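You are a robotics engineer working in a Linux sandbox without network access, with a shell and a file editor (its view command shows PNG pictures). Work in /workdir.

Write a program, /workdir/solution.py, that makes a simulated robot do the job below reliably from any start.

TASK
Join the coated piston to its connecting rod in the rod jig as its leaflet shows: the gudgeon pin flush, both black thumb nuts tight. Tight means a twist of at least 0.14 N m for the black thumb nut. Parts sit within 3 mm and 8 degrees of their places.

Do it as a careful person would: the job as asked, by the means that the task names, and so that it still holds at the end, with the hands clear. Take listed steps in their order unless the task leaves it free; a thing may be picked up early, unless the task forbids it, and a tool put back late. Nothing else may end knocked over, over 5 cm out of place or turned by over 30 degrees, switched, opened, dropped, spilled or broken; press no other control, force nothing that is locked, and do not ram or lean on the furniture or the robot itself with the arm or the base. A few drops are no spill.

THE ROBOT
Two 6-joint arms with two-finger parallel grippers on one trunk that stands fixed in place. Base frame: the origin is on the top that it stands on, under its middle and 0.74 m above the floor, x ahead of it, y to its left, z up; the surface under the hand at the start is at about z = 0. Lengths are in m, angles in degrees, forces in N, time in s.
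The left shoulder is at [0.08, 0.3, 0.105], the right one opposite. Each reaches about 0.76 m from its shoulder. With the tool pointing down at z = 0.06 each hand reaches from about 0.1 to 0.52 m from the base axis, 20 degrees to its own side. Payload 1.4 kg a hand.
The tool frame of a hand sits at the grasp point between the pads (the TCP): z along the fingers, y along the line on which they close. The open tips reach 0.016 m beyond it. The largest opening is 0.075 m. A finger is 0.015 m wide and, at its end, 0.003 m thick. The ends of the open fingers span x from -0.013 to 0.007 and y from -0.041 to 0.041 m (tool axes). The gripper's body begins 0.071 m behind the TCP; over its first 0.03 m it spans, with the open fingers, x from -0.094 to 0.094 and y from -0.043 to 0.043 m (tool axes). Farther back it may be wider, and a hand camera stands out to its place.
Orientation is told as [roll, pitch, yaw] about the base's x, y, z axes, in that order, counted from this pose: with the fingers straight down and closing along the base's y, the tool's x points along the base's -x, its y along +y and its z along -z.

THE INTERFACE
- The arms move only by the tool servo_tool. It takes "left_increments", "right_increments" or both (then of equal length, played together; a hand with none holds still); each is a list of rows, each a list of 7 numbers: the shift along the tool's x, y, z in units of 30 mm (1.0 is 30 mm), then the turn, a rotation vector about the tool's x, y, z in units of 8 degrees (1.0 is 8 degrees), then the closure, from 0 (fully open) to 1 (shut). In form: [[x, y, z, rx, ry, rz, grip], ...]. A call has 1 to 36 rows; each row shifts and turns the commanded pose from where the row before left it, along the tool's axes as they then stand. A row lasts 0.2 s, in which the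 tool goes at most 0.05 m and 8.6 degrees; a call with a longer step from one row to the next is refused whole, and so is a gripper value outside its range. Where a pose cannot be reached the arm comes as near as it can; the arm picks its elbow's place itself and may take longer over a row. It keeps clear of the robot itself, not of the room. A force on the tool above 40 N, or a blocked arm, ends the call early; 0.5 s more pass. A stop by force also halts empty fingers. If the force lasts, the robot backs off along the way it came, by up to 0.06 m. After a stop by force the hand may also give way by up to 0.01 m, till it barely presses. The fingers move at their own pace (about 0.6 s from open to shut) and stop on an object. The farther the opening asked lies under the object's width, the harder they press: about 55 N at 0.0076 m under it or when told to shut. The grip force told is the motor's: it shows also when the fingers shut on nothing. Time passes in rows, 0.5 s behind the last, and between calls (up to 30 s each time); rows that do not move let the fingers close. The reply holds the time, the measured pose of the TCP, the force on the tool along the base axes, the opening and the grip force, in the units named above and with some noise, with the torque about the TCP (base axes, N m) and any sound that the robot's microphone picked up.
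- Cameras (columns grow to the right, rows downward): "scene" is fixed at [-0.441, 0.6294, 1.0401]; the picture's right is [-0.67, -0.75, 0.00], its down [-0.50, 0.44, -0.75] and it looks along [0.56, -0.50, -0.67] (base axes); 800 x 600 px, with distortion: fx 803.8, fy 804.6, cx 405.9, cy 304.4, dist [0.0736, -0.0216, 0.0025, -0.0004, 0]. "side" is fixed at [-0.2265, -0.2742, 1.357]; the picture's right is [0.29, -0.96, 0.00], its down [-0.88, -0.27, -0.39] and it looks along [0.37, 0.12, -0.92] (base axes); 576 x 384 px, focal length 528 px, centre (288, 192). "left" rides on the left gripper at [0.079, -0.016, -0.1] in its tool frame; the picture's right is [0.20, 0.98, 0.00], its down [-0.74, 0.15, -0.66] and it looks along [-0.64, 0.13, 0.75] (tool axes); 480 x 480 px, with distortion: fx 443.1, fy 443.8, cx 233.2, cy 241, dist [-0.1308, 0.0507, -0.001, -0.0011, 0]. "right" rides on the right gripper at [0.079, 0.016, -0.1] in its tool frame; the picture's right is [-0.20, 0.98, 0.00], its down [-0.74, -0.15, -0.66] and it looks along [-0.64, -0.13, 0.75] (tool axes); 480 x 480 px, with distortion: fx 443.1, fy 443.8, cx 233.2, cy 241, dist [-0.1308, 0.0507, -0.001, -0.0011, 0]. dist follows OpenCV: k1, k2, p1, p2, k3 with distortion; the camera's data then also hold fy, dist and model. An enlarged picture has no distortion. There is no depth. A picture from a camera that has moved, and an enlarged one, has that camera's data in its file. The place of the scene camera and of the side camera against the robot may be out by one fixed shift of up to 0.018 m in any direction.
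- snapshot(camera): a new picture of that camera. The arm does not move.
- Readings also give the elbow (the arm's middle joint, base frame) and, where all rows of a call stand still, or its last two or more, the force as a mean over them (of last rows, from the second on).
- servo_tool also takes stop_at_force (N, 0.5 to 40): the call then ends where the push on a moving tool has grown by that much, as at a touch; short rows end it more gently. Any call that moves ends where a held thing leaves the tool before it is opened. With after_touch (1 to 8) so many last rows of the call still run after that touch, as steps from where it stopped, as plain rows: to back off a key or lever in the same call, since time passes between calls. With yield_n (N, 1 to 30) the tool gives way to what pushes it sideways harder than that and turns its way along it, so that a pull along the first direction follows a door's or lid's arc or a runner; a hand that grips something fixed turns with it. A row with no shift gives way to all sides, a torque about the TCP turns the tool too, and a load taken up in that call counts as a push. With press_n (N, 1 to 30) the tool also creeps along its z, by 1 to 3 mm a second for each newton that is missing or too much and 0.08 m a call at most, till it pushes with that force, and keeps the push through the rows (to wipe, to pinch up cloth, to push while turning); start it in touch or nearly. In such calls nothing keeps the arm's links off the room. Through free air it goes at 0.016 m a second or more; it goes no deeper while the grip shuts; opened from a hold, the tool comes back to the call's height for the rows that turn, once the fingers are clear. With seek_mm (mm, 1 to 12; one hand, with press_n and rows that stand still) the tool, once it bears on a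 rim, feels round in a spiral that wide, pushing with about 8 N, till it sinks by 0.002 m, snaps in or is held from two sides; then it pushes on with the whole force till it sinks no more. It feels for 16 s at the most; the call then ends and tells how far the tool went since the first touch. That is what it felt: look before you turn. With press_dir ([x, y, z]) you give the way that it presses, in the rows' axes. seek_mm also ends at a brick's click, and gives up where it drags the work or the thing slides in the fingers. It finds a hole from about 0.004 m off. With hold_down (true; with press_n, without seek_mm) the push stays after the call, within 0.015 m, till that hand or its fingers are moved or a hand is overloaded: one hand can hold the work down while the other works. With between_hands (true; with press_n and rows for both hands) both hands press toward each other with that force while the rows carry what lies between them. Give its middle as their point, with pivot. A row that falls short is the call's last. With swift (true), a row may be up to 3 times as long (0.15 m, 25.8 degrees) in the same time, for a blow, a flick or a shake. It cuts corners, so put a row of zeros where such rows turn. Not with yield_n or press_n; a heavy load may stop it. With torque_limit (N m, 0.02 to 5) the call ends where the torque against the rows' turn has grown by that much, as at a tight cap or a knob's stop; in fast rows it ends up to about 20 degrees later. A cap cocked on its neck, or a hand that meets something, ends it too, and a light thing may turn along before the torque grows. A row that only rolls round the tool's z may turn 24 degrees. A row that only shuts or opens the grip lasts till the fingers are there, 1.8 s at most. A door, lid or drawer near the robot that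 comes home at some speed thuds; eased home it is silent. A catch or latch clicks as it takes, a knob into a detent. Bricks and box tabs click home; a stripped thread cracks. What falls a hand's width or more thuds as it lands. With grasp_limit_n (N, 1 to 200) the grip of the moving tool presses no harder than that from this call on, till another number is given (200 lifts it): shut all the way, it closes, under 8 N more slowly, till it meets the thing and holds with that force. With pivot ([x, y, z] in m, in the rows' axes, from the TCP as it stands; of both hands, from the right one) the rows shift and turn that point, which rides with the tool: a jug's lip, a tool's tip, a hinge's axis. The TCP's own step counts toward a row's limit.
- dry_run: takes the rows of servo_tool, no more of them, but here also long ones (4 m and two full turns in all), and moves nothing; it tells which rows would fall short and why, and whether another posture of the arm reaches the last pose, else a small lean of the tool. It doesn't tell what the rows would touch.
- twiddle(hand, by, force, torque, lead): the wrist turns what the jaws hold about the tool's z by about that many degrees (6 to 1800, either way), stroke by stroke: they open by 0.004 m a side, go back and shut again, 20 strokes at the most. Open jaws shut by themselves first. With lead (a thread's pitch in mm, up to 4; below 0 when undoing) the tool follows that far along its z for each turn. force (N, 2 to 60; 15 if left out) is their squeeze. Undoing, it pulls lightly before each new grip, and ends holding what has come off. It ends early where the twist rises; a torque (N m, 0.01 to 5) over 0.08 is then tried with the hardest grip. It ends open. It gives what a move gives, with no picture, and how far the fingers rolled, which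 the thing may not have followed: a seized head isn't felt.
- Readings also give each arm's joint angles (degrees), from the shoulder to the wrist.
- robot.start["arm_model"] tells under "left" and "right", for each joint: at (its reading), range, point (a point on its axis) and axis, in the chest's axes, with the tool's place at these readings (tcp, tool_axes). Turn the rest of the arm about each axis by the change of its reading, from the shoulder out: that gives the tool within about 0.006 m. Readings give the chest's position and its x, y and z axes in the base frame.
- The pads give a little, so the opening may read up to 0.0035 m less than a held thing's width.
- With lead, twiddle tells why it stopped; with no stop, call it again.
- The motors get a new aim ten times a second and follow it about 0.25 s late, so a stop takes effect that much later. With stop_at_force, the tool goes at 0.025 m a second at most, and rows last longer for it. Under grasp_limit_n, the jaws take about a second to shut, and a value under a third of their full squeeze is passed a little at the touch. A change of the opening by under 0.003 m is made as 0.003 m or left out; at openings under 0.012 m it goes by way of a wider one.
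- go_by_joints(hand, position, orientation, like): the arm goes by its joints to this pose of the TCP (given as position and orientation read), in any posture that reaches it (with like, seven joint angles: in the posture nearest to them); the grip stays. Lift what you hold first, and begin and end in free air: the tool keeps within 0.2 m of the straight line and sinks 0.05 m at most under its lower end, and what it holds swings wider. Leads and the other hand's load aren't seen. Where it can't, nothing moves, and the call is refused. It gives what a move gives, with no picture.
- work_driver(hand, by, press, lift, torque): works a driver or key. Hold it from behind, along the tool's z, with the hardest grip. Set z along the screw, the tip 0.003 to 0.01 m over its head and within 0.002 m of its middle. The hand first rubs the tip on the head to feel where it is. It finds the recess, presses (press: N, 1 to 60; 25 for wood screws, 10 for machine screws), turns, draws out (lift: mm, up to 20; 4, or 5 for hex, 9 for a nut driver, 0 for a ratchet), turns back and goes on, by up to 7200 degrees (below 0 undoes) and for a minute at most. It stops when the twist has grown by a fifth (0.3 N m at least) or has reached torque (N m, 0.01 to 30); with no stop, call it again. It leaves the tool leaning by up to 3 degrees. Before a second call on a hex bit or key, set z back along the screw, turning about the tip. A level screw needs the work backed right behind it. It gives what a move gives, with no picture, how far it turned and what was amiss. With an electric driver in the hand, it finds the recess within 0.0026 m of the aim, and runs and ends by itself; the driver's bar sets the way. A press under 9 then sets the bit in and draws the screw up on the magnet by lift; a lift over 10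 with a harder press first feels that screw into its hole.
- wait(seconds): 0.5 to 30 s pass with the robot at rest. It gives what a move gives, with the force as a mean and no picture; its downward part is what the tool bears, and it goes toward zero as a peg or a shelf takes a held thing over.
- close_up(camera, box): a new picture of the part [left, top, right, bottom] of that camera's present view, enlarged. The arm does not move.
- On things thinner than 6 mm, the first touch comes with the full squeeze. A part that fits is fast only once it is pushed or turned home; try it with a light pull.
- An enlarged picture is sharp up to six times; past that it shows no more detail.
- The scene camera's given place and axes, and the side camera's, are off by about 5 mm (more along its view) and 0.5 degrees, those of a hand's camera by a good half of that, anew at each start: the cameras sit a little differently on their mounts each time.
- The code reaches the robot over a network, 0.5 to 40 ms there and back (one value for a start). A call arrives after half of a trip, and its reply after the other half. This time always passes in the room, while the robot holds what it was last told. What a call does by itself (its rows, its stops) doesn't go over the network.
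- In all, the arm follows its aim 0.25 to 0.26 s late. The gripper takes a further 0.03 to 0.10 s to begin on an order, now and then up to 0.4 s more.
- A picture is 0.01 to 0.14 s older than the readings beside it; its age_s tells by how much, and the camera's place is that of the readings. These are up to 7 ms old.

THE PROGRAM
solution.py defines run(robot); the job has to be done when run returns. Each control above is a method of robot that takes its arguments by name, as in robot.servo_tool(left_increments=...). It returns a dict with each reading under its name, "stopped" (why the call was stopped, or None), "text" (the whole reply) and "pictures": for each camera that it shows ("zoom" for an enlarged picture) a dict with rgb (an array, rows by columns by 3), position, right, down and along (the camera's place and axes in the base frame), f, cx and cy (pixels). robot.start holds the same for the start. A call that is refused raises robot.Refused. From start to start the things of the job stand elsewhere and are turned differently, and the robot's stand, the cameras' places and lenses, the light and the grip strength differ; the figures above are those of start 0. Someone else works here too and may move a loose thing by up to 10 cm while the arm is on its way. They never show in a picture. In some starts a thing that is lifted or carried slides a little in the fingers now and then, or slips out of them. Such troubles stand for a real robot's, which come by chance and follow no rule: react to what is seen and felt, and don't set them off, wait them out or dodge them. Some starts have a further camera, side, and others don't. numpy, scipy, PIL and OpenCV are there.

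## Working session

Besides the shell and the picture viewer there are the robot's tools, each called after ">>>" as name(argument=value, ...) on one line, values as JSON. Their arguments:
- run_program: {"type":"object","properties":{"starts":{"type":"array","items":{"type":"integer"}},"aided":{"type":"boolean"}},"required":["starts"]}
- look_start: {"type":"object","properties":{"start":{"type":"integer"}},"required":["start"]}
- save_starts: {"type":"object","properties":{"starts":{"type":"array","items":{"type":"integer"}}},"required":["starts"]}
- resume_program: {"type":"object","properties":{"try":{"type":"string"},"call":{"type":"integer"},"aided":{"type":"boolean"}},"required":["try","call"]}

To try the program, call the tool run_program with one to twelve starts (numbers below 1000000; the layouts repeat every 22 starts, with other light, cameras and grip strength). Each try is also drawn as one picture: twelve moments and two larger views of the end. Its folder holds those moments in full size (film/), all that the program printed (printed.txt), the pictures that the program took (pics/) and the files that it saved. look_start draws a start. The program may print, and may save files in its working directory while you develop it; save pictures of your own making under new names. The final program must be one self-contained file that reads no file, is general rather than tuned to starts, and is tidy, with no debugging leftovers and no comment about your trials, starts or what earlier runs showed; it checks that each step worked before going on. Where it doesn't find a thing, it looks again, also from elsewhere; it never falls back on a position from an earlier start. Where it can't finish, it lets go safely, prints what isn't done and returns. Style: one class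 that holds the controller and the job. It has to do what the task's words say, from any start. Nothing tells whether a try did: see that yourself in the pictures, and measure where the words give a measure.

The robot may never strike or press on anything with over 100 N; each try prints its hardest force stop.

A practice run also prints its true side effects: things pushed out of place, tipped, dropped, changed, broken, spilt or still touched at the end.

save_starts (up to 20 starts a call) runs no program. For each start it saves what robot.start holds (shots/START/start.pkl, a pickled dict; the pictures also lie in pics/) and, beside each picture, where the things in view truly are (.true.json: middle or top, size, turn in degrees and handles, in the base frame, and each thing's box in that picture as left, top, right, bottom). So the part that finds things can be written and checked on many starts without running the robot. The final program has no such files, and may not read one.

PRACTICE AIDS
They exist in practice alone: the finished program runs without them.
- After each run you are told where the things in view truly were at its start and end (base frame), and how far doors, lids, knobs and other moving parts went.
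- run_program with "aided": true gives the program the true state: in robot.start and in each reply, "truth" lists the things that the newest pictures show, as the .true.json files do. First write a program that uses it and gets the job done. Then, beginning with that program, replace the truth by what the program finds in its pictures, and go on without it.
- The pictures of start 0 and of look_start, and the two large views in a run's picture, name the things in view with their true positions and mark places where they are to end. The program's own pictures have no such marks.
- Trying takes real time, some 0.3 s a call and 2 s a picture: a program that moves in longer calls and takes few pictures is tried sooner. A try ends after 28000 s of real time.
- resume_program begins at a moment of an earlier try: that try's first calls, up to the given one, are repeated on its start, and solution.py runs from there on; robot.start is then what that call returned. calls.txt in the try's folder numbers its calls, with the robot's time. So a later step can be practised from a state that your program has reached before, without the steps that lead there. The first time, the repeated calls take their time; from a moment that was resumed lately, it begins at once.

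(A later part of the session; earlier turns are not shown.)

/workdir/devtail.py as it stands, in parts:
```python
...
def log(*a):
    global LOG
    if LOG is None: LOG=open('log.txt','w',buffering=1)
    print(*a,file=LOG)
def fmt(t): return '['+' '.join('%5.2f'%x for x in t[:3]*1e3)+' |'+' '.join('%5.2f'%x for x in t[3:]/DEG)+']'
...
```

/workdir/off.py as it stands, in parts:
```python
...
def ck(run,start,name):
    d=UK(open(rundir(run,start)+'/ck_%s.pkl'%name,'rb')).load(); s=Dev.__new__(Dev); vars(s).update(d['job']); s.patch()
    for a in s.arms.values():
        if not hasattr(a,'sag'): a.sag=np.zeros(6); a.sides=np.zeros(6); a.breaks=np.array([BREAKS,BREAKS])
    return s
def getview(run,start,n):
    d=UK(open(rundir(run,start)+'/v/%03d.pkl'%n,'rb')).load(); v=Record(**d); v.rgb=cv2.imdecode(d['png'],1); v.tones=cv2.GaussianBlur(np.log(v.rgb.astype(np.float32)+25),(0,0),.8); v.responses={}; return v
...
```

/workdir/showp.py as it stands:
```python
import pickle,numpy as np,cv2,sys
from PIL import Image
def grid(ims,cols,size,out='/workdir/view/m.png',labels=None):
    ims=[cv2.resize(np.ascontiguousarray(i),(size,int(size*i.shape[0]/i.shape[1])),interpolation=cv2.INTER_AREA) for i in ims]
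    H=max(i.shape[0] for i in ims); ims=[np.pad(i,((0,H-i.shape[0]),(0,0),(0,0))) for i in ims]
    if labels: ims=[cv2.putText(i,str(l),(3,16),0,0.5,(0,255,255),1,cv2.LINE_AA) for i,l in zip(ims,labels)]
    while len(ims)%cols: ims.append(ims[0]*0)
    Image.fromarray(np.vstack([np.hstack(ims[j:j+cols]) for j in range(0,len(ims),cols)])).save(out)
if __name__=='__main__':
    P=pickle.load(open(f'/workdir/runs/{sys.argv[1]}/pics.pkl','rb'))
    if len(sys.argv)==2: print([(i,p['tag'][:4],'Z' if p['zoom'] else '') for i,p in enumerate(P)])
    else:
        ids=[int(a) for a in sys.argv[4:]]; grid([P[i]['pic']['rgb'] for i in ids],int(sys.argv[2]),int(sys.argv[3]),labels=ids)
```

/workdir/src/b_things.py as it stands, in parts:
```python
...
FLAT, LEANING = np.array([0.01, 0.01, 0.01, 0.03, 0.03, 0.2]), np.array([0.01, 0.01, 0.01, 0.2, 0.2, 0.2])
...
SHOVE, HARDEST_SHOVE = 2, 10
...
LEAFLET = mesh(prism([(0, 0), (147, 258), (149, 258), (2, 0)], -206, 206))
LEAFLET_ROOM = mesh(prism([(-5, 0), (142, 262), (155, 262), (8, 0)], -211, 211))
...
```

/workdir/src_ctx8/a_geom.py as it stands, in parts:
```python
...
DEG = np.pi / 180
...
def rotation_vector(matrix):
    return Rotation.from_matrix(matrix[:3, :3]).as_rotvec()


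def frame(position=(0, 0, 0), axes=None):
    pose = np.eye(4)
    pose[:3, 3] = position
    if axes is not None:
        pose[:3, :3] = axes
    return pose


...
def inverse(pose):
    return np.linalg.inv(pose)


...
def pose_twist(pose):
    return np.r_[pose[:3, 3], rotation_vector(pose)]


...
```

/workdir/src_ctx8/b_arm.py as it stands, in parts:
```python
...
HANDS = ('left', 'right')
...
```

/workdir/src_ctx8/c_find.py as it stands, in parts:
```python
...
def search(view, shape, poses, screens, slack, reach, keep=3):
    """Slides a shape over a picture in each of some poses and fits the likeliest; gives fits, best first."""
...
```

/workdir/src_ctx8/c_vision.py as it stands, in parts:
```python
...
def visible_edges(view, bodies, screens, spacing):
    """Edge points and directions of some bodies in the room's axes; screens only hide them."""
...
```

```bash
cd /workdir && cat src/g_look.py
```

```text
    # ------------------------------------------------------------ looking

    def find_mount(self, hand):
        """Where a hand's camera truly sits on the tool, from how it sees the fingers."""
        view, tool = make_view(self.robot.start['pictures'][hand]), read_tool(self.robot.start, hand)
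        *fingers, palm = hand_bodies(tool, self.arms[hand].opening)
        fits = [fit([view], fingers, [palm], view.pose, spread([3, 3, 5], 0.12), (22, 14, 8, 5, 3, 3),
                    view.pose @ frame((0, 0, depth)) @ inverse(view.pose), 4) for depth in (-0.004, 0, 0.004)]
        return inverse(max(fits, key=lambda each: each.score).move @ tool) @ view.pose

    def picture(self, camera, around=None, size=None):
        """A view from a camera, whole or enlarged to a size round a point."""
        self.loosen()
        if around is None:
            view = make_view(self.robot.snapshot(camera=camera)['pictures'][camera])
            self.wood.setdefault(camera, wood_hue(view))
            self.lenses[camera] = Record(camera=camera, pose=view.pose, focal=view.focal, centre=view.centre, size=view.size)
        else:
            whole = self.lenses[camera]
            self.place_view(whole)
            half = np.clip(size * pixels_per_metre(whole, around) / 2, whole.size[0] / 12, whole.size[1] / 2 - 1)
            middle = np.clip(project(whole, around), half, whole.size - 1 - half)
            box = np.r_[middle - half, middle + half].round().astype(int).tolist()
            view = make_view(self.robot.close_up(camera=camera, box=box)['pictures']['zoom'])
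        view.camera = camera
        self.place_view(view)
        return view

    def place_view(self, view):
        """Gives a new view its camera's true pose, as far as it is known, and what of the robot may hide things."""
        view.screens = self.trunk() + [(shape, pose) for hand in HANDS for shape, pose in self.bodies(hand)
                                       if shape is not CAMERA_BODY.get(view.camera)]
        if view.camera in HANDS:
            view.pose = self.tool(view.camera) @ self.arms[view.camera].mount

    # ------------------------------------------------------------ one Kalman filter for the arms, cameras and parts

    def allot(self, spreads):
        """Makes room in the covariance for some further errors."""
        start = len(self.doubt)
        self.doubt = block_diag(self.doubt, np.diag(np.square(spreads)))
        return slice(start, len(self.doubt))

    def tool_effects(self, hand, point):
        """How a point of a hand moves and turns for each of the errors."""
        arm, effects = self.arms[hand], np.zeros((6, len(self.doubt)))
        joints = joint_effects(arm.base, self.joints(hand), point)
        effects[:, arm.slot] = np.c_[joints, joints, np.eye(6, 3), np.zeros((6, 6))]
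        return effects

    def camera_effects(self, hand, point):
        effects = self.tool_effects(hand, point)
        effects[:, self.arms[hand].slot][:, MOUNT] = twist_effects(self.tool(hand), point)
        return effects

    def thing_effects(self, thing, point):
        effects = np.zeros((6, len(self.doubt)))
        for hand, arm in self.arms.items():
            if arm.load is thing:
                effects = self.tool_effects(hand, point)
        effects[:, thing.slot] = twist_effects(thing.pose, point)
        return effects

    def fade(self, slot, kept, spreads):
        """Forgets a share of what was learnt about some errors, which have these spreads when nothing is known."""
        self.doubt[:, slot] *= kept
        self.doubt[slot] = (self.doubt[slot].T * kept).T
        self.doubt[slot, slot] += np.diag((1 - kept ** 2) * np.square(spreads))

    def loosen(self):
        """Forgets what was learnt about the joints' play, as far as they have moved since."""
        for arm in self.arms.values():
            moved, kept = np.abs(arm.read - arm.sighted), np.ones(len(ARM_DOUBT))
            if moved.max() > 0.1 * DEG:
                kept[PLAY] = np.exp(-(moved + 0.3 * moved.max()) / (6 * DEG) - 0.02)
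                self.fade(arm.slot, kept, ARM_DOUBT)
                arm.errors, arm.sighted = arm.errors * kept, arm.read
        self.note(self.readings)

    def jostle(self, part, kept):
        """Allows for a part that is in place having moved within its play."""
        place = self.jig.pose @ part.place
        part.pose = place @ twist_pose(kept * pose_twist(inverse(place) @ part.pose))
        self.fade(part.slot, kept, KINDS[part.kind].play)

    def unsettle(self, part, millimetres, degrees, axes=None, anew=False):
        """Allows for a part having moved by about so much, along and about some axes through its middle."""
        middle = carry(part.pose, part.shape.middle)
        moves = np.linalg.solve(twist_effects(part.pose, middle), twist_effects(frame(middle, axes), middle))
        moves = moves * spread(millimetres, degrees)
        if anew:
            self.doubt[part.slot] = self.doubt[:, part.slot] = 0
        self.doubt[part.slot, part.slot] += moves @ moves.T

    def correct(self, change):
        for part in self.parts:
            if part.pose is not None:
                part.pose = part.pose @ twist_pose(change[part.slot])
        for thing, hand in product([self.jig, *self.parts], HANDS):
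            thing.biases[hand].value += change[thing.biases[hand].slot]
        for hand, arm in self.arms.items():
            arm.errors = arm.errors + change[arm.slot]
            arm.base = frame(arm.errors[SHIFT]) @ ARM_BASE[hand]
            arm.mount = twist_pose(arm.errors[MOUNT]) @ arm.given_mount
            if arm.load:
                arm.hold = arm.hold @ twist_pose(change[arm.load.slot])
        self.note(self.readings)

    def sight(self, view, thing):
        """Fits a thing to a view and learns from it; tells whether it was there, or None if it could not show.

        A fit has a bias that stays while the thing is seen from the same side. A part that is not yet in place and
        not quite where it should be is taken to have slid, if it fits well nearby."""
        middle, screens = carry(thing.pose, thing.shape.middle), self.things(thing)
        count = len(visible_edges(view, [(thing.shape, thing.pose)], screens, 4)[0])
        if count < max(25, 0.25 * min(pixels_per_metre(view, middle) * thing.shape.radius, 200)):
            return None
        bias, sight = thing.biases[view.camera], unit(view.pose[:3, 3] - middle) @ thing.pose[:3, :3]
        kept = np.exp(-angle_between(sight, bias.sight) / 20 - abs(np.log(count / bias.count)) - 0.005)
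        self.fade(bias.slot, kept, np.ones(6))
        bias.value, bias.sight, bias.count = kept * bias.value, sight, count
        effects = self.thing_effects(thing, middle) - self.camera_effects(view.camera, middle)
        slack = np.sqrt(np.diag(effects @ self.doubt @ effects.T))
        effects[:, bias.slot] = root = square_root(blur(view, [(thing.shape, thing.pose)], screens, middle, spread(3, 3)))

        def seeming():
            return frame(middle) @ twist_pose(root @ bias.value) @ frame(-middle) @ thing.pose

        prior = effects @ self.doubt @ effects.T
        result = locate(view, thing.shape, seeming(), screens, prior, np.minimum(slack, np.sqrt(np.diag(prior))), self.rng)
        if thing.place is None and (result.score < LEAST_SCORE or result.twist @ np.linalg.solve(prior, result.twist) > 25):
            wider = prior + np.diag(spread(3, 3) ** 2)
            other = locate(view, thing.shape, seeming(), screens, wider, np.sqrt(np.diag(wider)), self.rng)
            if other.score > max(LEAST_SCORE, result.score + 0.03):
                self.unsettle(thing, 3, 3)
                prior, result = wider, other
        if result.score < LEAST_SCORE - 0.04:
            return False
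        seen = inverse(view.pose) @ result.move @ seeming()
        for _ in range(3):
            self.correct(self.doubt @ effects.T @ np.linalg.solve(prior, gap_at(middle, seeming(), view.pose @ seen)))
            self.place_view(view)
        gain = self.doubt @ effects.T @ np.linalg.inv(prior)
        self.doubt = self.doubt - gain @ (prior - result.covariance) @ gain.T
        return True

    def look(self, camera, things, point, size):
        """Enlarges what lies round a point and sights the jig and some things in it; tells how that went for each."""
        view = self.picture(camera, point, size)
        self.sight(view, self.jig)
        return [self.sight(view, thing) for thing in things]

    # ------------------------------------------------------------ finding the jig and what stands round it

    def jig_in(self, view):
        """The pose of the jig in a view from afar, or None."""
        bench = silhouette(view, [(mesh(block(150, 480, -400, 150, 0, 100)), np.eye(4))]) & ~silhouette(view, view.screens)
        green = colour_maps(view, self.wood[view.camera])['green']
        poses = [frame(spot * [1, 1, 0]) @ turned(EZ, yaw)
                 for spot in blob_spots(view, green * bench, 0.05, 0.055, 4) for yaw in range(-30, 31, 10)]
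        fits = search(view, JIG, poses, [], FLAT, 0.05)
        if not fits or fits[0].score < LEAST_SCORE or fits[0].count < 120:
            return None
        return frame(ray_at_height(view, project(view, fits[0].pose[:3, 3]), 0)) @ turned(EZ, rotation_vector(fits[0].pose)[2] / DEG)

    def find_jig(self):
        """Finds the jig, and the leaflet beside it, from afar; the arms swing aside where they are in the way."""
        leaflet = None
        for swing in (25, 0, -35):
            for hand, side in zip(HANDS, (1, -1)):
                self.travel(hand, PARKED + [side * swing * DEG, 0, 0, 0, 0, 0])
            for camera in sorted(self.robot.start['pictures'], key=lambda camera: camera in HANDS):
                if self.jig.pose is None or (leaflet is None and camera not in HANDS):
                    view = self.picture(camera)
                    jig = self.jig_in(view)
                    if jig is not None:
                        leaflet = self.leaflet_in(view, jig)
                        self.jig.pose = jig if self.jig.pose is None or leaflet is not None else self.jig.pose
            if self.jig.pose is not None:
                self.room['furniture'] = (FURNITURE, self.jig.pose)
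                self.room['leaflet'] = (LEAFLET_ZONE, self.jig.pose) if leaflet is None else (LEAFLET_ROOM, leaflet)
            if leaflet is not None:
                break
        if self.jig.pose is None:
            raise Trouble('the jig was not found')

    def leaflet_in(self, view, jig):
        """The pose of the leaflet in a view from afar, or None."""
        poses = [jig @ frame((0.2, y, 0)) @ turned(EZ, yaw) for y in (-0.1, 0, 0.1) for yaw in range(-8, 9, 2)]
        white = colour_maps(view, self.wood[view.camera])['white']
        covered = silhouette(view, view.screens, 4)
        fits = search(view, LEAFLET, poses, [], FLAT * [1, 1, 0.1, 0.2, 0.2, 1], 0.06, 6)
        matches = [colour_match(view, white, LEAFLET, each.pose, covered) for each in fits]
        scores = [each.score * np.sqrt(shown) * (inside - around) for each, (shown, inside, around) in zip(fits, matches)]
        best = fits[np.argmax(scores)]
        return lowered(view, LEAFLET, best.pose) if max(scores) > 0.2 and abs(best.pose[2, 3]) < 0.03 else None

    def find_tray(self, view):
        usual = self.jig.pose @ frame((-0.082, -0.205, 0))
        if 'tray' not in self.room and len(visible_edges(view, [(TRAY, usual)], [], 4)[0]) > 150:
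            best = search(view, TRAY, [usual @ turned(EZ, yaw) for yaw in range(-6, 7, 3)], [], FLAT, 0.04)[0]
            if best.score > 0.5:
                self.room['tray'] = (TRAY, lowered(view, TRAY, best.pose))

    def park(self, hand):
        return self.travel(hand, PARKED)

    def calibrating_views(self, hand, count=5):
        """Looks at the jig from postures as unlike each other as may be, view by view."""
        options = self.viewpoints(hand, carry(self.jig.pose, JIG.middle), (0.24, 0.4), (35, 90), 5000)
        tried, good = [], 0
        while good < count and len(tried) < 3 * count and len(options):
            if good:
                choice = np.argmax(np.linalg.norm(options[:, None] - tried, axis=2).min(1))
            else:
                choice = np.argmin(np.linalg.norm(options - np.median(options, axis=0), axis=1))
            tried.append(options[choice])
            options = np.delete(options, choice, axis=0)
            if self.travel(hand, tried[-1]):
                view = self.picture(hand)
                if self.sight(view, self.jig):
                    good += 1
                    if good > 1:
                        yield view
        if good < 3:
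            raise Trouble('the %s hand could not see the jig' % hand)

    def cells_shown(self, view, cells, screens):
        """Tells for each spot of the table whether a view shows it, and all round it, sharply enough."""
        points = (cells[:, None] + [[0.03, 0, 0.01], [-0.03, 0, 0.01], [0, 0.03, 0.01], [0, -0.03, 0.01]]).reshape(-1, 3)
        seen = carry(inverse(view.pose), points)
        spots = pixels(view, seen)
        shown = ((spots > 0) & (spots < view.size)).all(1) & (np.linalg.norm(seen, axis=1) < 0.5)
        shown &= unit(view.pose[:3, 3] - points)[:, 2] > 0.6
        shown[shown] = ~hidden(view, seen[shown], front_triangles(view, screens + [(POSTS, self.jig.pose)]))
        return shown.reshape(-1, 4).all(1)

    def scanning_views(self, hand, cells):
        """Takes views from above, one by one, till the hand has seen what it can of some spots of the table."""
        arm = self.arms[hand]
        options = np.concatenate([self.viewpoints(hand, cell, (0.25, 0.42), (50, 90), 300)[:10]
                                  for cell in cells[::len(cells) // 25 + 1]] + [np.zeros((0, 6))])
        lens, shown = Record(**vars(self.lenses[hand])), np.zeros((len(options), len(cells)), bool)
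        for k, tool in enumerate(forward(arm.base, options)):
            lens.pose = tool @ arm.mount
            shown[k] = self.cells_shown(lens, cells, hand_bodies(tool, arm.opening))
        while shown.any():
            choice = np.argmax(shown.sum(1))
            shown[choice] = False
            if self.travel(hand, options[choice]):
                view = self.picture(hand)
                self.sight(view, self.jig)
                shown &= ~self.cells_shown(view, cells, view.screens)
                yield view

    def table_cells(self):
        """Spots of the table where a part may lie: not under the robot or the leaflet."""
        cells = carry(self.jig.pose, [(x, y, 0) for x in np.arange(-0.23, 0.27, 0.035) for y in np.arange(-0.32, 0.32, 0.035)])
        for centre in (ARM_BASE['left'], ARM_BASE['right'], np.eye(4)):
            cells = cells[np.linalg.norm(cells - centre[:3, 3], axis=1) > 0.1]
        leaflet, pose = self.room['leaflet']
        beyond = (carry(inverse(pose), cells)[:, :2] > leaflet.points[:, :2].min(0)).all(1)
        beyond &= carry(inverse(pose), cells)[:, 1] < leaflet.points[:, 1].max()
        return cells[(cells[:, 0] > 0.06) & ~beyond]
```

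```bash
cd /workdir && grep -n "PICK cup" runs/027_start12/log.txt | cut -c1-170; grep -c "out of reach" runs/027_start*/log.txt; cat src/b_arm.py | sed -n 1,75p; cat off.py
```

```text
16:PICK cup cup right 16.8 at [  89.79 -129.42    0.22] tilts [14, 15] tcp [-2.67  0.   21.95] z [ 0.26  0.   -0.97] x [-0.97  0.   -0.26] way [0. 0. 1.] cpu 32
31:PICK cup cup right 14.8 at [  88.2  -130.49    0.17] tilts [14, 15] tcp [-2.67  0.   21.95] z [ 0.26  0.   -0.97] x [-0.97  0.   -0.26] way [0. 0. 1.] cpu 42
runs/027_start0/log.txt:0
runs/027_start10/log.txt:0
runs/027_start11/log.txt:1
runs/027_start12/log.txt:3
runs/027_start13/log.txt:0
runs/027_start14/log.txt:4
runs/027_start15/log.txt:0
runs/027_start2/log.txt:0
runs/027_start8/log.txt:0
runs/027_start9/log.txt:0


# ---------------------------------------------------------------- the arms

HANDS = ('left', 'right')
OTHER = {'left': 'right', 'right': 'left'}
WIDEST = 0.075
ARM_BASE = {'left': frame((0.06, 0.3, 0)), 'right': frame((0.06, -0.3, 0))}
SHOULDER, UPPER_ARM, FOREARM, WRIST = np.array([[20, 0, 105], [0, 0, 264], [245, 0, 60], [74, 0, 0]]) * MM
FLANGE_TO_TOOL = frame((166.3 * MM, 0, -44 * MM), rotation(90 * DEG * EY))
JOINT_AXES = (2, 1, 1, 1, 2, 0)
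JOINT_LOW = np.array([-147, -87, -87, -88, -87, -117]) * DEG
JOINT_HIGH = np.array([147, 117, 84, 88, 87, 117]) * DEG
LEVERS = np.array([0.35, 0.4, 0.35, 0.25, 0.18, 0.13])

# The joints' friction: how far they trail when they move, how large a pulse breaks them loose (the first and the last
# rebound from pulses), how much of the excess they then go and how unevenly. The first joint has some backlash, which
# a slight push keeps on one side.
LAG = np.array([0.4, 1.05, 1.0, 0.7, 0.6, 0.55]) * DEG
BREAKS = np.array([0, 1.45, 1.3, 0.9, 0.7, 0]) * DEG
PULSE_GAIN = 0.45
JUMPS = np.array([0.25, 0.17, 0.17, 0.12, 0.06, 0.4]) * DEG
BACKLASH = np.array([0.15, 0, 0, 0, 0, 0]) * DEG
PRELOAD = np.array([0.2, 0, 0, 0, 0, 0]) * DEG
MOST_SAG = np.array([0.9, 1, 1.2, 1.5, 1, 1]) * DEG
STIFFNESS = np.array([80, 80, 80, 12, 12, 12])
JOINT_SETS = np.array(list(product((0, 1), repeat=6)))[1:]

BACK_OFF, LIFT, PICK_GAP, RELEASE_GAP = np.array([45, 40, 5, 3]) * MM

# What sightings teach about an arm: its joints' offsets and their play, its base's shift and its camera's mount.
OFFSETS, PLAY, SHIFT, MOUNT = slice(0, 6), slice(6, 12), slice(12, 15), slice(15, 21)
ARM_DOUBT = np.r_[np.array([2, 1, 1, 4, 1.5, 1.5]) * DEG, [0.25 * DEG] * 6, 0.02, 0.02, 0.001, [0.4 * MM] * 3, [0.3 * DEG] * 3]
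PARKED = np.array([0, -15, -5, 80, 0, 0]) * DEG


def link_frames(base, joints):
    """The frames of the six links and of the tool, for any array of joint angles."""
    joints = np.asarray(joints)
    pose, frames = base, []
    for k, origin in enumerate((np.zeros(3), SHOULDER, UPPER_ARM, FOREARM, WRIST, np.zeros(3))):
        step = np.tile(frame(origin), joints.shape[:-1] + (1, 1))
        a, b = (JOINT_AXES[k] + 1) % 3, (JOINT_AXES[k] + 2) % 3
        step[..., a, a] = step[..., b, b] = np.cos(joints[..., k])
        step[..., b, a] = np.sin(joints[..., k])
        step[..., a, b] = -step[..., b, a]
        pose = pose @ step
        frames.append(pose)
    return frames + [pose @ FLANGE_TO_TOOL]


def forward(base, joints):
    return link_frames(base, joints)[-1]


def backward(base, tools):
    """The joint angles, elbow up, for any array of tool poses; not numbers where out of reach."""
    flange = inverse(base) @ tools @ inverse(FLANGE_TO_TOOL)
    x, y, z = np.moveaxis(flange[..., :3, 3], -1, 0)
    turn = np.arctan2(y, x)
    cos, sin = np.cos(turn)[..., None], np.sin(turn)[..., None]
    ahead = cos * flange[..., 0, :3] + sin * flange[..., 1, :3]
    aside = cos * flange[..., 1, :3] - sin * flange[..., 0, :3]
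    pitch = np.arctan2(-flange[..., 2, 0], ahead[..., 0])
    out = np.hypot(x, y) - SHOULDER[0] - WRIST[0] * np.cos(pitch)
    up = z - SHOULDER[2] + WRIST[0] * np.sin(pitch)
    upper, fore, span = UPPER_ARM[2], np.linalg.norm(FOREARM), np.hypot(out, up)
    with np.errstate(invalid='ignore'):
        shoulder = np.arctan2(out, up) - np.arccos((span ** 2 + upper ** 2 - fore ** 2) / (2 * span * upper))
    slope = np.arctan2(upper * np.cos(shoulder) - up, out - upper * np.sin(shoulder))
    slope += np.arctan2(FOREARM[2], FOREARM[0])
    return np.stack([turn, shoulder, slope - shoulder, pitch - slope, np.arcsin(np.clip(aside[..., 0], -1, 1)),
                     np.arctan2(-aside[..., 2], aside[..., 1])], axis=-1)


# offline access to a checkpoint: from off import *; j=ck(14,0,'survey')
import sys; sys.path.insert(0,'/workdir')
from solution import *
from showp import grid
import solution
solution.LOG=sys.stdout
def rundir(run,start): return glob.glob('/workdir/runs/%03d_start%d*'%(run,start))[0] if not glob.glob('/workdir/runs/%03d_start%d'%(run,start)) else '/workdir/runs/%03d_start%d'%(run,start)
def ck(run,start,name):
    d=UK(open(rundir(run,start)+'/ck_%s.pkl'%name,'rb')).load(); s=Dev.__new__(Dev); vars(s).update(d['job']); s.patch()
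    for a in s.arms.values():
        if not hasattr(a,'sag'): a.sag=np.zeros(6); a.sides=np.zeros(6); a.breaks=np.array([BREAKS,BREAKS])
    return s
def getview(run,start,n):
    d=UK(open(rundir(run,start)+'/v/%03d.pkl'%n,'rb')).load(); v=Record(**d); v.rgb=cv2.imdecode(d['png'],1); v.tones=cv2.GaussianBlur(np.log(v.rgb.astype(np.float32)+25),(0,0),.8); v.responses={}; return v
def draw(v,plain=False,spacing=7):
    img=v.rgb.copy()
    if not plain:
        B=[(sh,v.pose@T) for k,r,s,sh,T in v.drawn]
        for (k,r,s,sh,T),b in zip(v.drawn,B):
            P,A=visible_edges(v,[b],[x for x in v.things if not(x[0] is sh and np.linalg.norm(x[1][:3,3]-b[1][:3,3])<.01 and angle_between(x[1][:3,2],b[1][:3,2])<90)],spacing)
            for u,w in project(v,P): cv2.circle(img,(int(u*16),int(w*16)),12,(0,255,0) if r else (255,0,0),-1,cv2.LINE_AA,4)
    return img
if __name__=='__main__':
    a=sys.argv; plain='-p' in a; a=[x for x in a if x!='-p']; run,cols,size=map(int,a[1:4]); ims=[];lab=[]
    for x in a[4:]:
        st,ns=x.split(':')
        for n in ns.split(','): ims.append(draw(getview(run,int(st),int(n)),plain)); lab.append('%s:%s'%(st,n))
    grid(ims,cols,size,labels=lab)
```

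```bash
cd /workdir && cat > t71.py <<'E'
from off import *
for st in map(int,sys.argv[2:]):
    run=int(sys.argv[1]); j=ck(run,st,'survey'); L=j.room['leaflet'][1]
    print(st,'leaflet in jig',(inverse(j.jig.pose)@L)[:3,3]*1e3,rotation_vector(inverse(j.jig.pose)@L)/DEG, j.room['leaflet'][0] is LEAFLET_ROOM)
    for n in range(1,45):
        try: v=getview(run,st,n)
        except Exception: break
        if v.camera not in HANDS or v.focal>500: continue
        c=len(visible_edges(v,[(LEAFLET,L)],v.things,4)[0])
        if c<80: continue
        b=search(v,LEAFLET,[L@frame((x,0,0)) for x in(-.01,0,.01)],v.things,FLAT*[1,1,.1,.1,.1,.1],0.03)[0]
        print('   ',n,v.camera,c,'score %.2f'%b.score,fmt(pose_twist(inverse(L)@b.pose)))
E
python t71.py 27 11 13 0 9; sed -n 1,200p src/c_find.py | grep -n "def search" -A32
```

```text
11 leaflet in jig [193.8   28.89   0.16] [-0.05 -0.39 -0.73] True
67:def search(view, shape, poses, screens, slack, reach, keep=3):
68-    """Slides a shape over a picture in each of some poses and fits the likeliest; gives fits, best first."""
69-    slid = []
70-    for pose in poses:
71-        middle = carry(pose, shape.middle)
72-        scale = pixels_per_metre(view, middle)
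73-        shrink = int(np.clip(shape.radius * scale / 30 + 0.7, 1, 4))
74-        shift, score = best_shift(view, [(shape, pose)], screens, min(reach * scale, 160), shrink)
75-        slid.append((score, sideways(view, middle, shift) @ pose, shrink))
76-    fits = []
77-    for _, pose, shrink in sorted(slid, key=lambda each: -each[0])[:keep]:
78-        reaches = (5 * shrink, 4 * shrink, 2 + shrink, 3)
79-        result = fit([view], [(shape, pose)], screens, frame(carry(pose, shape.middle)), slack, reaches, spacing=2 + shrink)
80-        result.pose = result.move @ pose
81-        fits.append(result)
82-    return sorted(fits, key=lambda each: -each.score)
83-
84-
85-def imagined_view(eye, point, size):
86-    """The view that a camera would have of what lies round a point."""
87-    return Record(pose=frame(eye, axes_along(point - eye)), focal=np.full(2, 480 * np.linalg.norm(point - eye) / size),
88-                  centre=np.full(2, 240), size=np.full(2, 480), screens=[])
89-
90-
91-def blur(view, bodies, screens, point, limit=LEANING):
92-    """The covariance that even the best fit of some bodies to a view is left with, as their meshes are not exact."""
93-    scale, sight = pixels_per_metre(view, point), point - view.pose[:3, 3]
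94-    points, along = visible_edges(view, bodies, screens, 3 * MM * scale)
95-    radius, gloss = max((shape.radius, shape.gloss) for shape, _ in bodies)
96-    effects = edge_jacobian(view, frame(point), points, edge_pixels(view, points, along)[1]) / (gloss * EDGE_ERROR * scale)
97-    depth = np.r_[sight, 0, 0, 0] * (0.15 if radius >= JIG.radius else 0.4) * gloss * MM / radius
98-    return np.linalg.inv(effects.T @ effects + np.diag(1 / limit ** 2)) + np.outer(depth, depth)
99-Traceback (most recent call last):
  File "/workdir/t71.py", line 8, in <module>
    if v.camera not in HANDS or v.focal>500: continue
                                ^^^^^^^^^^^
ValueError: The truth value of an array with more than one element is ambiguous. Use a.any() or a.all()
```

```bash
cd /workdir && sed -i 's/v.focal>500/v.focal[0]>500/' t71.py && python t71.py 27 11 13 0 9
```

```text
11 leaflet in jig [193.8   28.89   0.16] [-0.05 -0.39 -0.73] True
    11 left 84 score 0.85 [-3.34 -4.97  1.99 |-0.00 -0.00 -0.65]
    13 left 101 score 0.81 [ 4.39 -8.91 -0.44 | 0.00  0.07 -0.63]
    14 left 109 score 0.82 [-3.72 -2.92  1.96 |-0.02  0.11 -0.56]
    21 right 82 score 0.84 [-3.42  7.72  2.02 | 0.02  0.01 -0.27]
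13 leaflet in jig [206.36  -7.35   3.48] [0.96 0.74 0.32] True
    15 left 111 score 0.84 [ 0.85 13.62 -4.62 |-0.01 -0.00 -0.18]
    22 right 89 score 0.83 [-6.30  6.58  2.31 |-0.00 -0.00  0.20]
0 leaflet in jig [ 196.33 -109.99    2.64] [-0.72  0.62 -1.24] True
    2 left 93 score 0.83 [ 1.56  5.48 -1.51 | 0.03  0.01 -0.62]
    3 left 85 score 0.79 [-4.87  3.55  0.98 | 0.03 -0.04 -0.36]
    15 left 137 score 0.80 [-1.96  1.07 -1.60 |-0.30 -0.04 -0.83]
    22 left 98 score 0.87 [-7.06  6.10 -0.35 | 0.11  0.02 -0.68]
    25 right 80 score 0.73 [-2.13  5.82 -0.46 | 0.01  0.00 -0.23]
    27 right 131 score 0.87 [-3.94  8.27  1.97 | 0.00 -0.00  0.34]
    28 right 85 score 0.83 [-4.07  6.14  3.07 | 0.02  0.00 -0.46]
9 leaflet in jig [173.22  89.44   3.11] [-0.86 -0.09  1.91] True
    9 left 106 score 0.78 [-4.19  5.65  2.77 | 0.01  0.02 -0.28]
    17 left 98 score 0.87 [ 0.88 -1.81  0.01 |-0.00 -0.00  0.28]
    19 left 175 score 0.85 [-11.44  8.08 -0.19 | 0.11 -0.05 -0.66]
    21 right 105 score 0.81 [ 9.98 -4.03 -4.32 | 0.01  0.01 -0.49]
    23 right 93 score 0.85 [-1.72  5.31  2.54 | 0.01  0.01  0.40]
    30 right 136 score 0.75 [-0.76 -3.99  0.49 | 0.12  0.09  0.97]
    34 right 241 score 0.71 [ 2.61 -0.73 -0.23 | 0.17  0.07 -0.03]
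    35 right 97 score 0.73 [ 3.63 -1.12 -3.70 | 0.03  0.02  0.28]
    39 right 133 score 0.88 [-1.25  1.98  2.73 |-0.01  0.01  0.19]
    41 right 82 score 0.78 [-0.29 -0.98  0.25 | 0.00 -0.01  0.77]
    43 right 91 score 0.87 [-0.30  7.26  2.40 |-0.00 -0.01  0.29]
```

```bash
cd /workdir && cat t67.py | head -30; sed -n 1,72p src/b_models.py
```

```text
from off import *
def report(j,hand,tool,opening,part):
    arm=j.arms[hand]; q=backward(arm.base,tool); fr=link_frames(arm.base,q)
    B=dict(fing=body_points(hand_bodies(tool,opening)[:2],3*MM),palm=carry(tool,cloud(PALM,6*MM)),cam=carry(tool,cloud(CAMERA_BODY[hand],6*MM)),links=np.concatenate([carry(fr[k],LINK_POINTS[k]) for k in LINK_POINTS]))
    O={**j.room,**{'%s%d'%(t.kind,k):(t.shape,t.pose) for k,t in enumerate([j.jig,*j.parts]) if t is not part and t.pose is not None}}
    out=[]
    for n,o in O.items():
        T=cKDTree(body_points([o],2*MM))
        for b,P in B.items():
            d=T.query(P)[0].min()
            if d<dict(fing=.004,palm=.008,cam=.008,links=.014)[b]: out.append('%s-%s %.1f'%(b,n,d*1e3))
    return out
if __name__=='__main__':
    j=ck(27,14,'survey')
    for a in j.arms.values(): a.read=PARKED.copy()
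    for p in j.parts: print(p.kind,carry(inverse(j.jig.pose),p.pose[:3,3])*1e3)
    print('leaflet',(inverse(j.jig.pose)@j.room['leaflet'][1])[:3,3]*1e3,rotation_vector(inverse(j.jig.pose)@j.room['leaflet'][1])/DEG,j.jig.pose[:3,3])
    q=j.loose('cup')[0]; S=j.surroundings(q)
    for least in (2,1.2,.7,.4):
        j.least_room=least*MM; t=time.time()
        p=j.choose(q,grasps('cup'),[[j.table_stop(q.pose)]],S); print(least,p and (p.hand,p.rating,(q.pose@p.tools[0])[:3,2],(q.pose@p.tools[0])[:3,0]),time.time()-t)
        if p:
            for L in (0,.009,.022,.045): print('   ',L,report(j,p.hand,backed(q.pose@p.tools[0],L),p.width+.01,q))
    j=ck(27,14,'gudgeon_pin')
    for a in j.arms.values(): a.read=PARKED.copy()
    q=j.loose('pin')[0]; S=j.surroundings(q)
    for step in STEPS[3]:
      for least in (2,1.2,.7,.4,.1):
        j.least_room=least*MM
        stop=j.jig_stop(step,3*MM); stop.move,stop.back,stop.gap=stop.move*.033/step.run,0,0


# z, back x, front x, inner y, outer y at the back, outer y at the front, in the tool's axes
FINGER = [(15.3, -6.4, 4.2, 0.0, 3.0, 3.0), (2.3, -20.1, 4.9, 0.5, 3.9, 4.9), (-12.9, -32.3, 5.6, 1.1, 5.5, 6.9),
          (-38.0, -52.5, 6.7, 2.0, 12.8, 16.0), (-56.8, -70.0, 7.6, 2.7, 23.8, 23.8),
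          (-63.9, -88.0, 7.9, 2.9, 23.8, 23.8)]


def finger(side):
    sections = [[(back, side * inner, z), (front, side * inner, z), (front, side * front_y, z), (back, side * back_y, z)]
                for z, back, front, inner, back_y, front_y in FINGER]
    return mesh(sweep(np.array(sections), [(0, 0), (1, 0), (1, 1), (0, 1)]))


FINGERS = {side: finger(side) for side in (-1, 1)}
PALM = mesh(block(-94, 6, -42, 42, -84, -64), block(-94, -40, -25, 25, -102, -84))
CAMERA_BODY = {hand: mesh(block(68, 101, side * 16 - 15, side * 16 + 15, -122, -89), block(-15, 70, -12, 12, -130, -108))
               for hand, side in zip(HANDS, (-1, 1))}
LINKS = [mesh(tube(0, 42, 0, 70, sides=12), block(-25, 55, -45, 45, 70, 140)),
         mesh(block(-30, 30, -42, 42, -30, 295)),
         mesh(prism([(-35, -30), (25, -35), (85, 35), (275, 35), (275, 88), (35, 88), (-35, 20)], -40, 40)),
         mesh(block(-30, 106, -33, 33, -33, 33), block(42, 106, -33, 33, 33, 85)),
         mesh(tube(0, 31, -30, 84, axis='x', sides=12))]


def hand_bodies(tool, opening):
    return [(FINGERS[side], tool @ frame((0, side * opening / 2, 0))) for side in (-1, 1)] + [(PALM, tool)]


def arm_bodies(hand, base, joints, opening):
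    frames = link_frames(base, joints)
    return list(zip(LINKS, frames)) + [(CAMERA_BODY[hand], frames[-1])] + hand_bodies(frames[-1], opening)


MAST = mesh(tube(0, 52, 0, 65, sides=16), tube(0, 40, 65, 130, sides=12),
            hull([(x - 0.35 * z, y, z + 100) for x in (-25, 25) for y in (-25, 25) for z in (0, 600)]))
BASE_PLATE = mesh(block(-37, 37, -100, 100, 0, 5))
LINK_POINTS = {k: surface_points(LINKS[k], 22 * MM) for k in (1, 2, 3, 4)}
LINK_POINTS[1] = LINK_POINTS[1][LINK_POINTS[1][:, 2] > 0.06]


def cloud(shape, spacing):
    if spacing not in shape.clouds:
        shape.clouds[spacing] = surface_points(shape, spacing)
    return shape.clouds[spacing]


def body_points(bodies, spacing):
    """Surface points of (mesh, pose) bodies; large meshes get them farther apart."""
    return np.concatenate([carry(pose, cloud(shape, spacing if shape.radius < 0.11 else max(spacing, 12 * MM)))
                           for shape, pose in bodies])


def distance_field(points, limit):
    """A function that tells how far any points are from the nearest of these, divided by a caution, up to a limit."""
    tree = cKDTree(points, balanced_tree=False)

    @cache
    def cells_near(reach):
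        low, near = points.min(0) - 2.5 * reach, np.zeros((np.ptp(points, axis=0) / reach).astype(int) + 6, bool)
        near[tuple(((points - low) / reach).astype(int).T)] = True
        return low, maximum_filter(near, 3)

    def distances(others, caution=1):
        reach = caution * limit
        low, near = cells_near(reach)
        cells = np.moveaxis(((others - low) / reach).astype(int), -1, 0)
        close, found = near.ravel()[np.ravel_multi_index(cells, near.shape, mode='clip')], np.full(others.shape[:-1], reach)
        found[close] = np.minimum(tree.query(others[close], distance_upper_bound=reach)[0], reach)
        return found / caution

    return distances
```

```bash
cd /workdir && grep -n "TROUBLE" runs/027_start{0,2,8,9,10,11,12,13}/log.txt | cut -c1-120; awk '/PICK cap cap/{n++} n==1&&/thread/{p=1} p' runs/027_start12/log.txt | awk '/TROUBLE/{print; exit} {print}' | grep -v "settle" | awk '!/ r \[/ || 1' | cut -c1-125 | awk 'NR<=40 || NR%12==0' | head -70
```

```text
runs/027_start0/log.txt:405:TROUBLE the spool is not where it was
runs/027_start8/log.txt:358:TROUBLE the hand was held up on its way to the pin
runs/027_start9/log.txt:274:TROUBLE no way was found to take the gudgeon pin
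runs/027_start11/log.txt:123:TROUBLE the hand was held up on its way to the rod
runs/027_start11/log.txt:135:TROUBLE the hand was held up on its way to the rod
runs/027_start12/log.txt:27:TROUBLE the hand was held up on its way to the cup
runs/027_start12/log.txt:390:TROUBLE the shell is not where it was
runs/027_start12/log.txt:635:TROUBLE the cap did not go in
runs/027_start12/log.txt:913:TROUBLE the nut has slid in the fingers
runs/027_start13/log.txt:123:TROUBLE the hand was held up on its way to the rod
runs/027_start13/log.txt:135:TROUBLE the hand was held up on its way to the rod
runs/027_start13/log.txt:350:TROUBLE the gudgeon pin did not go home
 thread rod 29.3
  #357 r [ 0.82 -0.28 31.69 |-0.83 -0.05  0.07]  jig 74/174 0.9 spo 79/70 2.6 she 72/65 0.1 cap 69/315 0.0
  #358 l [ 0.96 -0.26 31.65 |-0.84 -0.06  0.13]  jig 58/164 0.8 rod 58/216 0.4 she 62/27 0.8 spo 72/128 0.3 she 65/99 0.3 cap
  #359 r [-0.01 -0.09 30.22 |-0.62 -0.13 -0.03]  jig 74/155 0.2 spo 78/74 2.3 she 71/70 0.1 cap 69/313 0.0
  #360 l [-0.09 -0.09 30.30 |-0.60 -0.14 -0.03]  jig 56/180 0.2 rod 58/218 0.2 she 62/26 0.1 spo 70/118 0.1 she 63/95 0.3 cap
  #361 r [ 0.22  0.23 26.50 |-0.47 -0.15  0.01]  jig 74/150 0.2 spo 70/100 0.5 she 67/72 0.5 cap 69/313 0.0
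  #362 l [-0.03  0.31 26.56 |-0.43 -0.26 -0.02]  jig 57/217 0.1 rod 58/214 0.3 she 64/24 0.7 spo 70/111 0.3 she 62/91 0.2 cap
 through
 watcher True az 149 el 29 d 198
  #363 r [-0.22  0.34 26.83 |-0.47 -0.28 -0.01]  jig 75/162 0.1 spo 71/95 0.4 she 67/67 0.1 cap 68/316 0.0
  #364 l [-0.40  0.39 27.04 |-0.49 -0.25 -0.01]  jig 56/209 1.5 rod 53/236 0.4 she 63/32 0.5 spo 75/112 0.4 she 61/87 0.7 cap
  #365 r [ 0.50 -0.20 23.32 |-1.10  0.46 -0.11]  jig 75/160 0.3 spo 65/98 1.8 she 66/74 0.4 cap 67/316 0.0
  #366 l [ 0.34 -0.24 23.28 |-1.12  0.30 -0.27]  jig 56/223 0.3 rod 53/230 0.6 she 64/30 0.7 spo 75/116 0.3 she 63/87 0.2 cap
  #367 r [-0.47 -0.35 18.88 |-1.25  0.57 -0.26]  jig 74/209 0.8 spo 69/107 3.2 she 67/75 0.2 cap 66/316 0.0
  #368 l [-0.47 -0.46 18.84 |-1.04  0.50 -0.16]  jig 57/256 0.3 pis 59/28 1.5 rod 53/228 0.2 she 66/30 0.3 spo 73/112 0.4 she
  #369 r [ 0.59  0.27 16.41 |-0.89  0.45 -0.16]  jig 78/165 0.6 spo 67/117 0.7 she 69/76 0.3 cap 66/317 0.1
  #370 l [ 0.53  0.22 16.42 |-0.85  0.28 -0.32]  jig 56/270 0.2 pis 61/34 0.6 rod 52/227 0.4 she 64/32 0.1 spo 72/112 0.2 she
  #371 r [ 0.99  0.28 16.07 |-1.25  0.89 -0.31]  jig 78/160 1.0 spo 62/118 0.6 she 68/74 0.3 cap 66/317 0.1
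  #372 l [ 0.86  0.23 16.12 |-0.97  0.99 -0.17]  jig 57/269 0.1 pis 56/33 0.6 rod 51/229 0.3 she 61/32 0.2 spo 71/112 0.3 she
  #373 r [ 1.05  0.20 15.99 |-1.10  1.11 -0.15]  jig 76/212 0.5 spo 65/121 0.4 she 69/86 0.1 cap 66/315 0.2
  #374 l [ 0.93  0.18 16.04 |-1.03  1.04 -0.30]  jig 57/273 0.1 pis 55/32 0.7 rod 50/232 0.3 she 64/31 0.7 spo 73/114 0.3 she
  #375 r [ 1.06  0.18 15.92 |-0.91  1.13 -0.26]  jig 76/187 0.2 spo 63/119 0.6 she 70/77 0.6 cap 66/320 0.3
  #376 l [ 0.92  0.21 16.09 |-0.94  1.10 -0.37]  jig 56/272 0.3 pis 56/32 0.2 rod 53/226 0.2 she 60/31 0.2 spo 73/113 0.1 she
  #377 r [ 1.08  0.26 16.07 |-0.84  1.32 -0.43]  jig 76/150 0.8 spo 62/123 0.6 she 71/79 0.6 cap 66/323 0.1
  #378 l [ 0.94  0.23 16.07 |-0.72  1.14 -0.46]  jig 56/272 0.1 pis 55/31 0.4 rod 52/228 0.3 she 58/37 1.2 spo 72/108 0.1 she
  #379 r [ 1.11  0.22 16.07 |-0.84  1.29 -0.45]  jig 76/164 0.0 spo 64/117 0.3 she 71/76 0.1 cap 67/320 0.1
  #380 l [ 0.97  0.18 16.08 |-0.77  1.18 -0.49]  jig 57/273 0.1 pis 57/28 0.2 rod 51/229 0.2 she 61/49 1.2 spo 74/112 0.2 she
 watcher True az 54 el 19 d 258
  #381 r [ 1.06  0.10 16.52 |-0.78  1.20 -0.52]  jig 74/145 0.4 spo 62/113 0.3 she 68/80 0.2 cap 68/322 0.0
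  #382 l [ 0.64  0.25 16.86 |-1.28  0.81 -0.41]  jig 63/287 2.4 pis 67/47 1.1 rod 56/336 1.6 she 62/53 1.2 spo 80/130 0.8 she
 thread upper shell 8.7
  #383 r [ 0.59  0.17 16.30 |-0.97  0.74  0.02]  jig 73/188 0.7 spo 59/119 0.5 she 70/79 0.3 cap 68/320 0.3
  #384 l [ 0.64  0.19 16.30 |-1.16  0.71 -0.05]  jig 63/306 0.2 pis 68/46 0.4 rod 56/340 0.2 she 65/46 0.3 spo 80/129 0.2 she
  #385 r [ 1.02  0.28 16.07 |-0.79  0.76  0.02]  jig 73/133 0.8 spo 64/118 0.8 she 69/80 0.2 cap 68/321 0.4
  #386 l [ 0.71  0.29 16.31 |-0.88  0.70 -0.05]  jig 62/309 0.1 pis 72/48 0.3 rod 57/344 0.1 she 69/46 0.3 spo 82/126 0.2 she
  #387 r [ 0.82  0.24 16.14 |-0.74  0.77 -0.13]  jig 73/170 0.7 spo 64/117 0.4 she 69/80 0.2 cap 70/317 0.2
  #388 l [ 0.66  0.30 16.30 |-0.93  0.79 -0.13]  jig 58/307 0.4 pis 73/49 0.6 rod 57/338 0.4 she 67/49 0.3 spo 80/125 0.3 she
  #389 r [ 0.89  0.38 16.14 |-0.71  0.88 -0.07]  jig 75/134 0.2 spo 63/119 0.7 she 67/79 0.2 cap 69/324 0.3
  #390 l [ 0.71  0.39 16.28 |-0.66  0.78 -0.09]  jig 64/304 0.3 pis 66/49 0.4 rod 56/340 0.2 she 66/47 0.5 spo 81/129 0.3 she
  #391 r [ 0.77  0.51 16.19 |-0.51  0.81 -0.03]  jig 73/127 0.6 spo 64/121 0.5 she 71/90 1.0 cap 68/325 0.1
```

```bash
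cd /workdir && cat > t72.py <<'E'
import re,glob,sys,collections
R=collections.defaultdict(list)
for f in sorted(sum([glob.glob('runs/%s_start*/log.txt'%r) for r in sys.argv[1:]],[])):
    name=None; pend=False; row=[]
    def fl():
        if row: R[name].append('%s: %s'%(f[5:-8].replace('_start','/'),' '.join(row[:9])+(' +%d'%(len(row)-9) if len(row)>9 else '')))
    for l in open(f):
        g=re.match(r'PICK \w+ (.*?) (left|right)',l)
        if g or l.startswith(' PUSH') or l.startswith('STROKE'):
            fl(); row=[]; name=g.group(1) if g else l.split()[0]
        if l.startswith('  SHOVE'): pend=True; n=0
        g=re.match(r'  #\d+ . \[(.*?)\]',l)
        if g and pend:
            n+=1
            if n==2: o=[float(x) for x in re.findall(r'-?\d+\.\d+',g.group(1))]; row.append('(%.1f %.1f %.1f)'%tuple(o[:3])); pend=False
    fl()
for k,v in R.items():
    print(k); [print('   ',x) for x in v]
E
python t72.py 026 027
```

```text
cap
    026/1: (-2.0 1.1 30.1)
    026/4: (-0.9 0.6 8.7) (-0.7 0.5 8.6) (-0.5 0.5 8.6) (-0.4 0.5 8.6) (0.0 0.3 8.6)
    026/4: (0.2 0.1 8.6) (-0.1 0.4 8.4) (-0.0 0.4 8.3) (-0.0 0.4 8.4) (1.1 0.2 8.5)
    026/4: (-0.5 0.5 9.6) (-0.2 0.6 9.5) (-0.1 0.6 9.5) (-0.0 0.6 9.4) (0.1 0.6 9.4)
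    026/6: (0.3 -0.2 8.1) (0.3 -0.1 8.1)
gudgeon pin
    026/4: (0.1 25.0 -0.5) (0.2 15.5 -0.4)
    026/6: (-0.5 25.7 -0.5) (-0.0 19.5 -0.3)
    027/10: (0.1 28.4 -0.4)
    027/13: (-1.4 31.8 -1.6) (-1.8 19.9 -1.8) (-1.9 16.9 -0.5)
upper shell
    026/6: (0.0 1.4 6.3) (0.1 2.0 5.8) (0.3 2.4 5.5) (0.4 2.4 5.4)
far nut
    027/12: (-0.1 0.0 5.6)
rod
    027/15: (1.7 0.5 4.5)
PUSH
    027/2: (0.0 0.0 -29.4) (-0.0 0.0 -29.4) (-0.0 -0.0 -29.4) (-0.0 -0.0 -29.4) (-0.0 -0.0 -29.4)
```

```bash
cd /workdir && cat > t72.py <<'E'
import re,glob,sys,collections
R=collections.defaultdict(list)
for f in sorted(sum([glob.glob('runs/%s_start*/log.txt'%r) for r in sys.argv[1:]],[])):
    name=None; row=[]; last=None
    def fl():
        if not row or name in('PUSH','STROKE','RELAY'): return
        ax=1 if name=='gudgeon pin' else 2; out=[]; i=0
        while i<len(row):
            k=i
            while k<len(row) and abs(abs(row[k][ax])-abs(row[i][ax]))<.45: k+=1
            if k-i>=4: m=row[(i+k)//2]; out.append('%dx(%.1f %.1f %.1f|%.1f %.1f %.1f)'%(k-i,*m))
            i=max(k,i+1)
        R[name].append((f[5:-8].replace('_start','/'),len(row),out))
    for l in open(f):
        g=re.match(r'PICK \w+ (.*?) (left|right)',l)
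        if g or l.startswith(' PUSH') or l.startswith('STROKE') or l.startswith('STEP'):
            fl(); row=[]; name=g.group(1) if g else l.split()[0]; last=None
        g=re.match(r'  #\d+ . \[(.*?)\]',l)
        if g: last=[float(x) for x in re.findall(r'-?\d+\.\d+',g.group(1))]
        elif last and l.startswith('  settle'): row.append(last); last=None
    fl()
for k,v in R.items():
    print(k,'looks',[x[1] for x in v]); [print('   ',x[0],x[1],' '.join(x[2][:4])) for x in v if x[2]]
E
python t72.py 027
```

```text
cup looks [5, 5, 5, 4, 5, 35, 5, 4, 3, 4, 4]
piston looks [7, 6, 6, 6, 6, 5, 7, 7, 13, 8]
    027/8 13 6x(0.6 0.5 12.8|0.6 0.5 0.1)
rod looks [19, 13, 12, 35, 12, 18, 176, 25, 52, 35]
    027/10 13 4x(0.4 -0.3 12.6|0.4 -0.1 0.0)
    027/12 35 13x(0.6 0.2 5.0|0.8 0.1 -0.2) 5x(0.9 0.2 4.3|0.5 -0.2 0.4)
    027/15 176 6x(0.4 -0.1 4.9|0.7 0.2 -1.1) 8x(0.6 -0.6 4.7|-1.0 0.4 -1.0) 6x(1.0 -0.3 4.7|-1.1 0.4 -1.5) 32x(0.9 -0.1 5.4|-1.1 0.2 -1.0)
    027/8 52 5x(-0.4 -0.0 3.4|0.2 0.2 0.6) 7x(-0.5 -0.1 4.5|-0.6 0.2 0.6)
    027/9 35 6x(1.6 -0.5 7.2|-0.5 -0.8 -0.5)
gudgeon pin looks [15, 13, 22, 11, 31, 13, 15, 16, 22, 12]
    027/13 31 9x(-1.4 20.1 -1.5|-0.5 0.4 0.5) 10x(-1.7 20.4 -0.7|-0.5 0.4 0.1)
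lower shell looks [9, 4, 5, 8, 7, 6, 8, 17]
journal looks [9, 5, 8, 9, 5, 6, 10, 6]
upper shell looks [6, 4, 5, 3, 5, 6, 5, 7]
cap looks [13, 12, 12, 18, 10, 10, 12, 12, 13]
    027/12 18 11x(0.6 0.2 16.9|-1.3 0.8 -0.4)
near nut looks [5, 4, 4, 4, 5, 4, 3, 5]
far nut looks [4, 4, 4, 2, 4, 3, 3, 5, 3]
```

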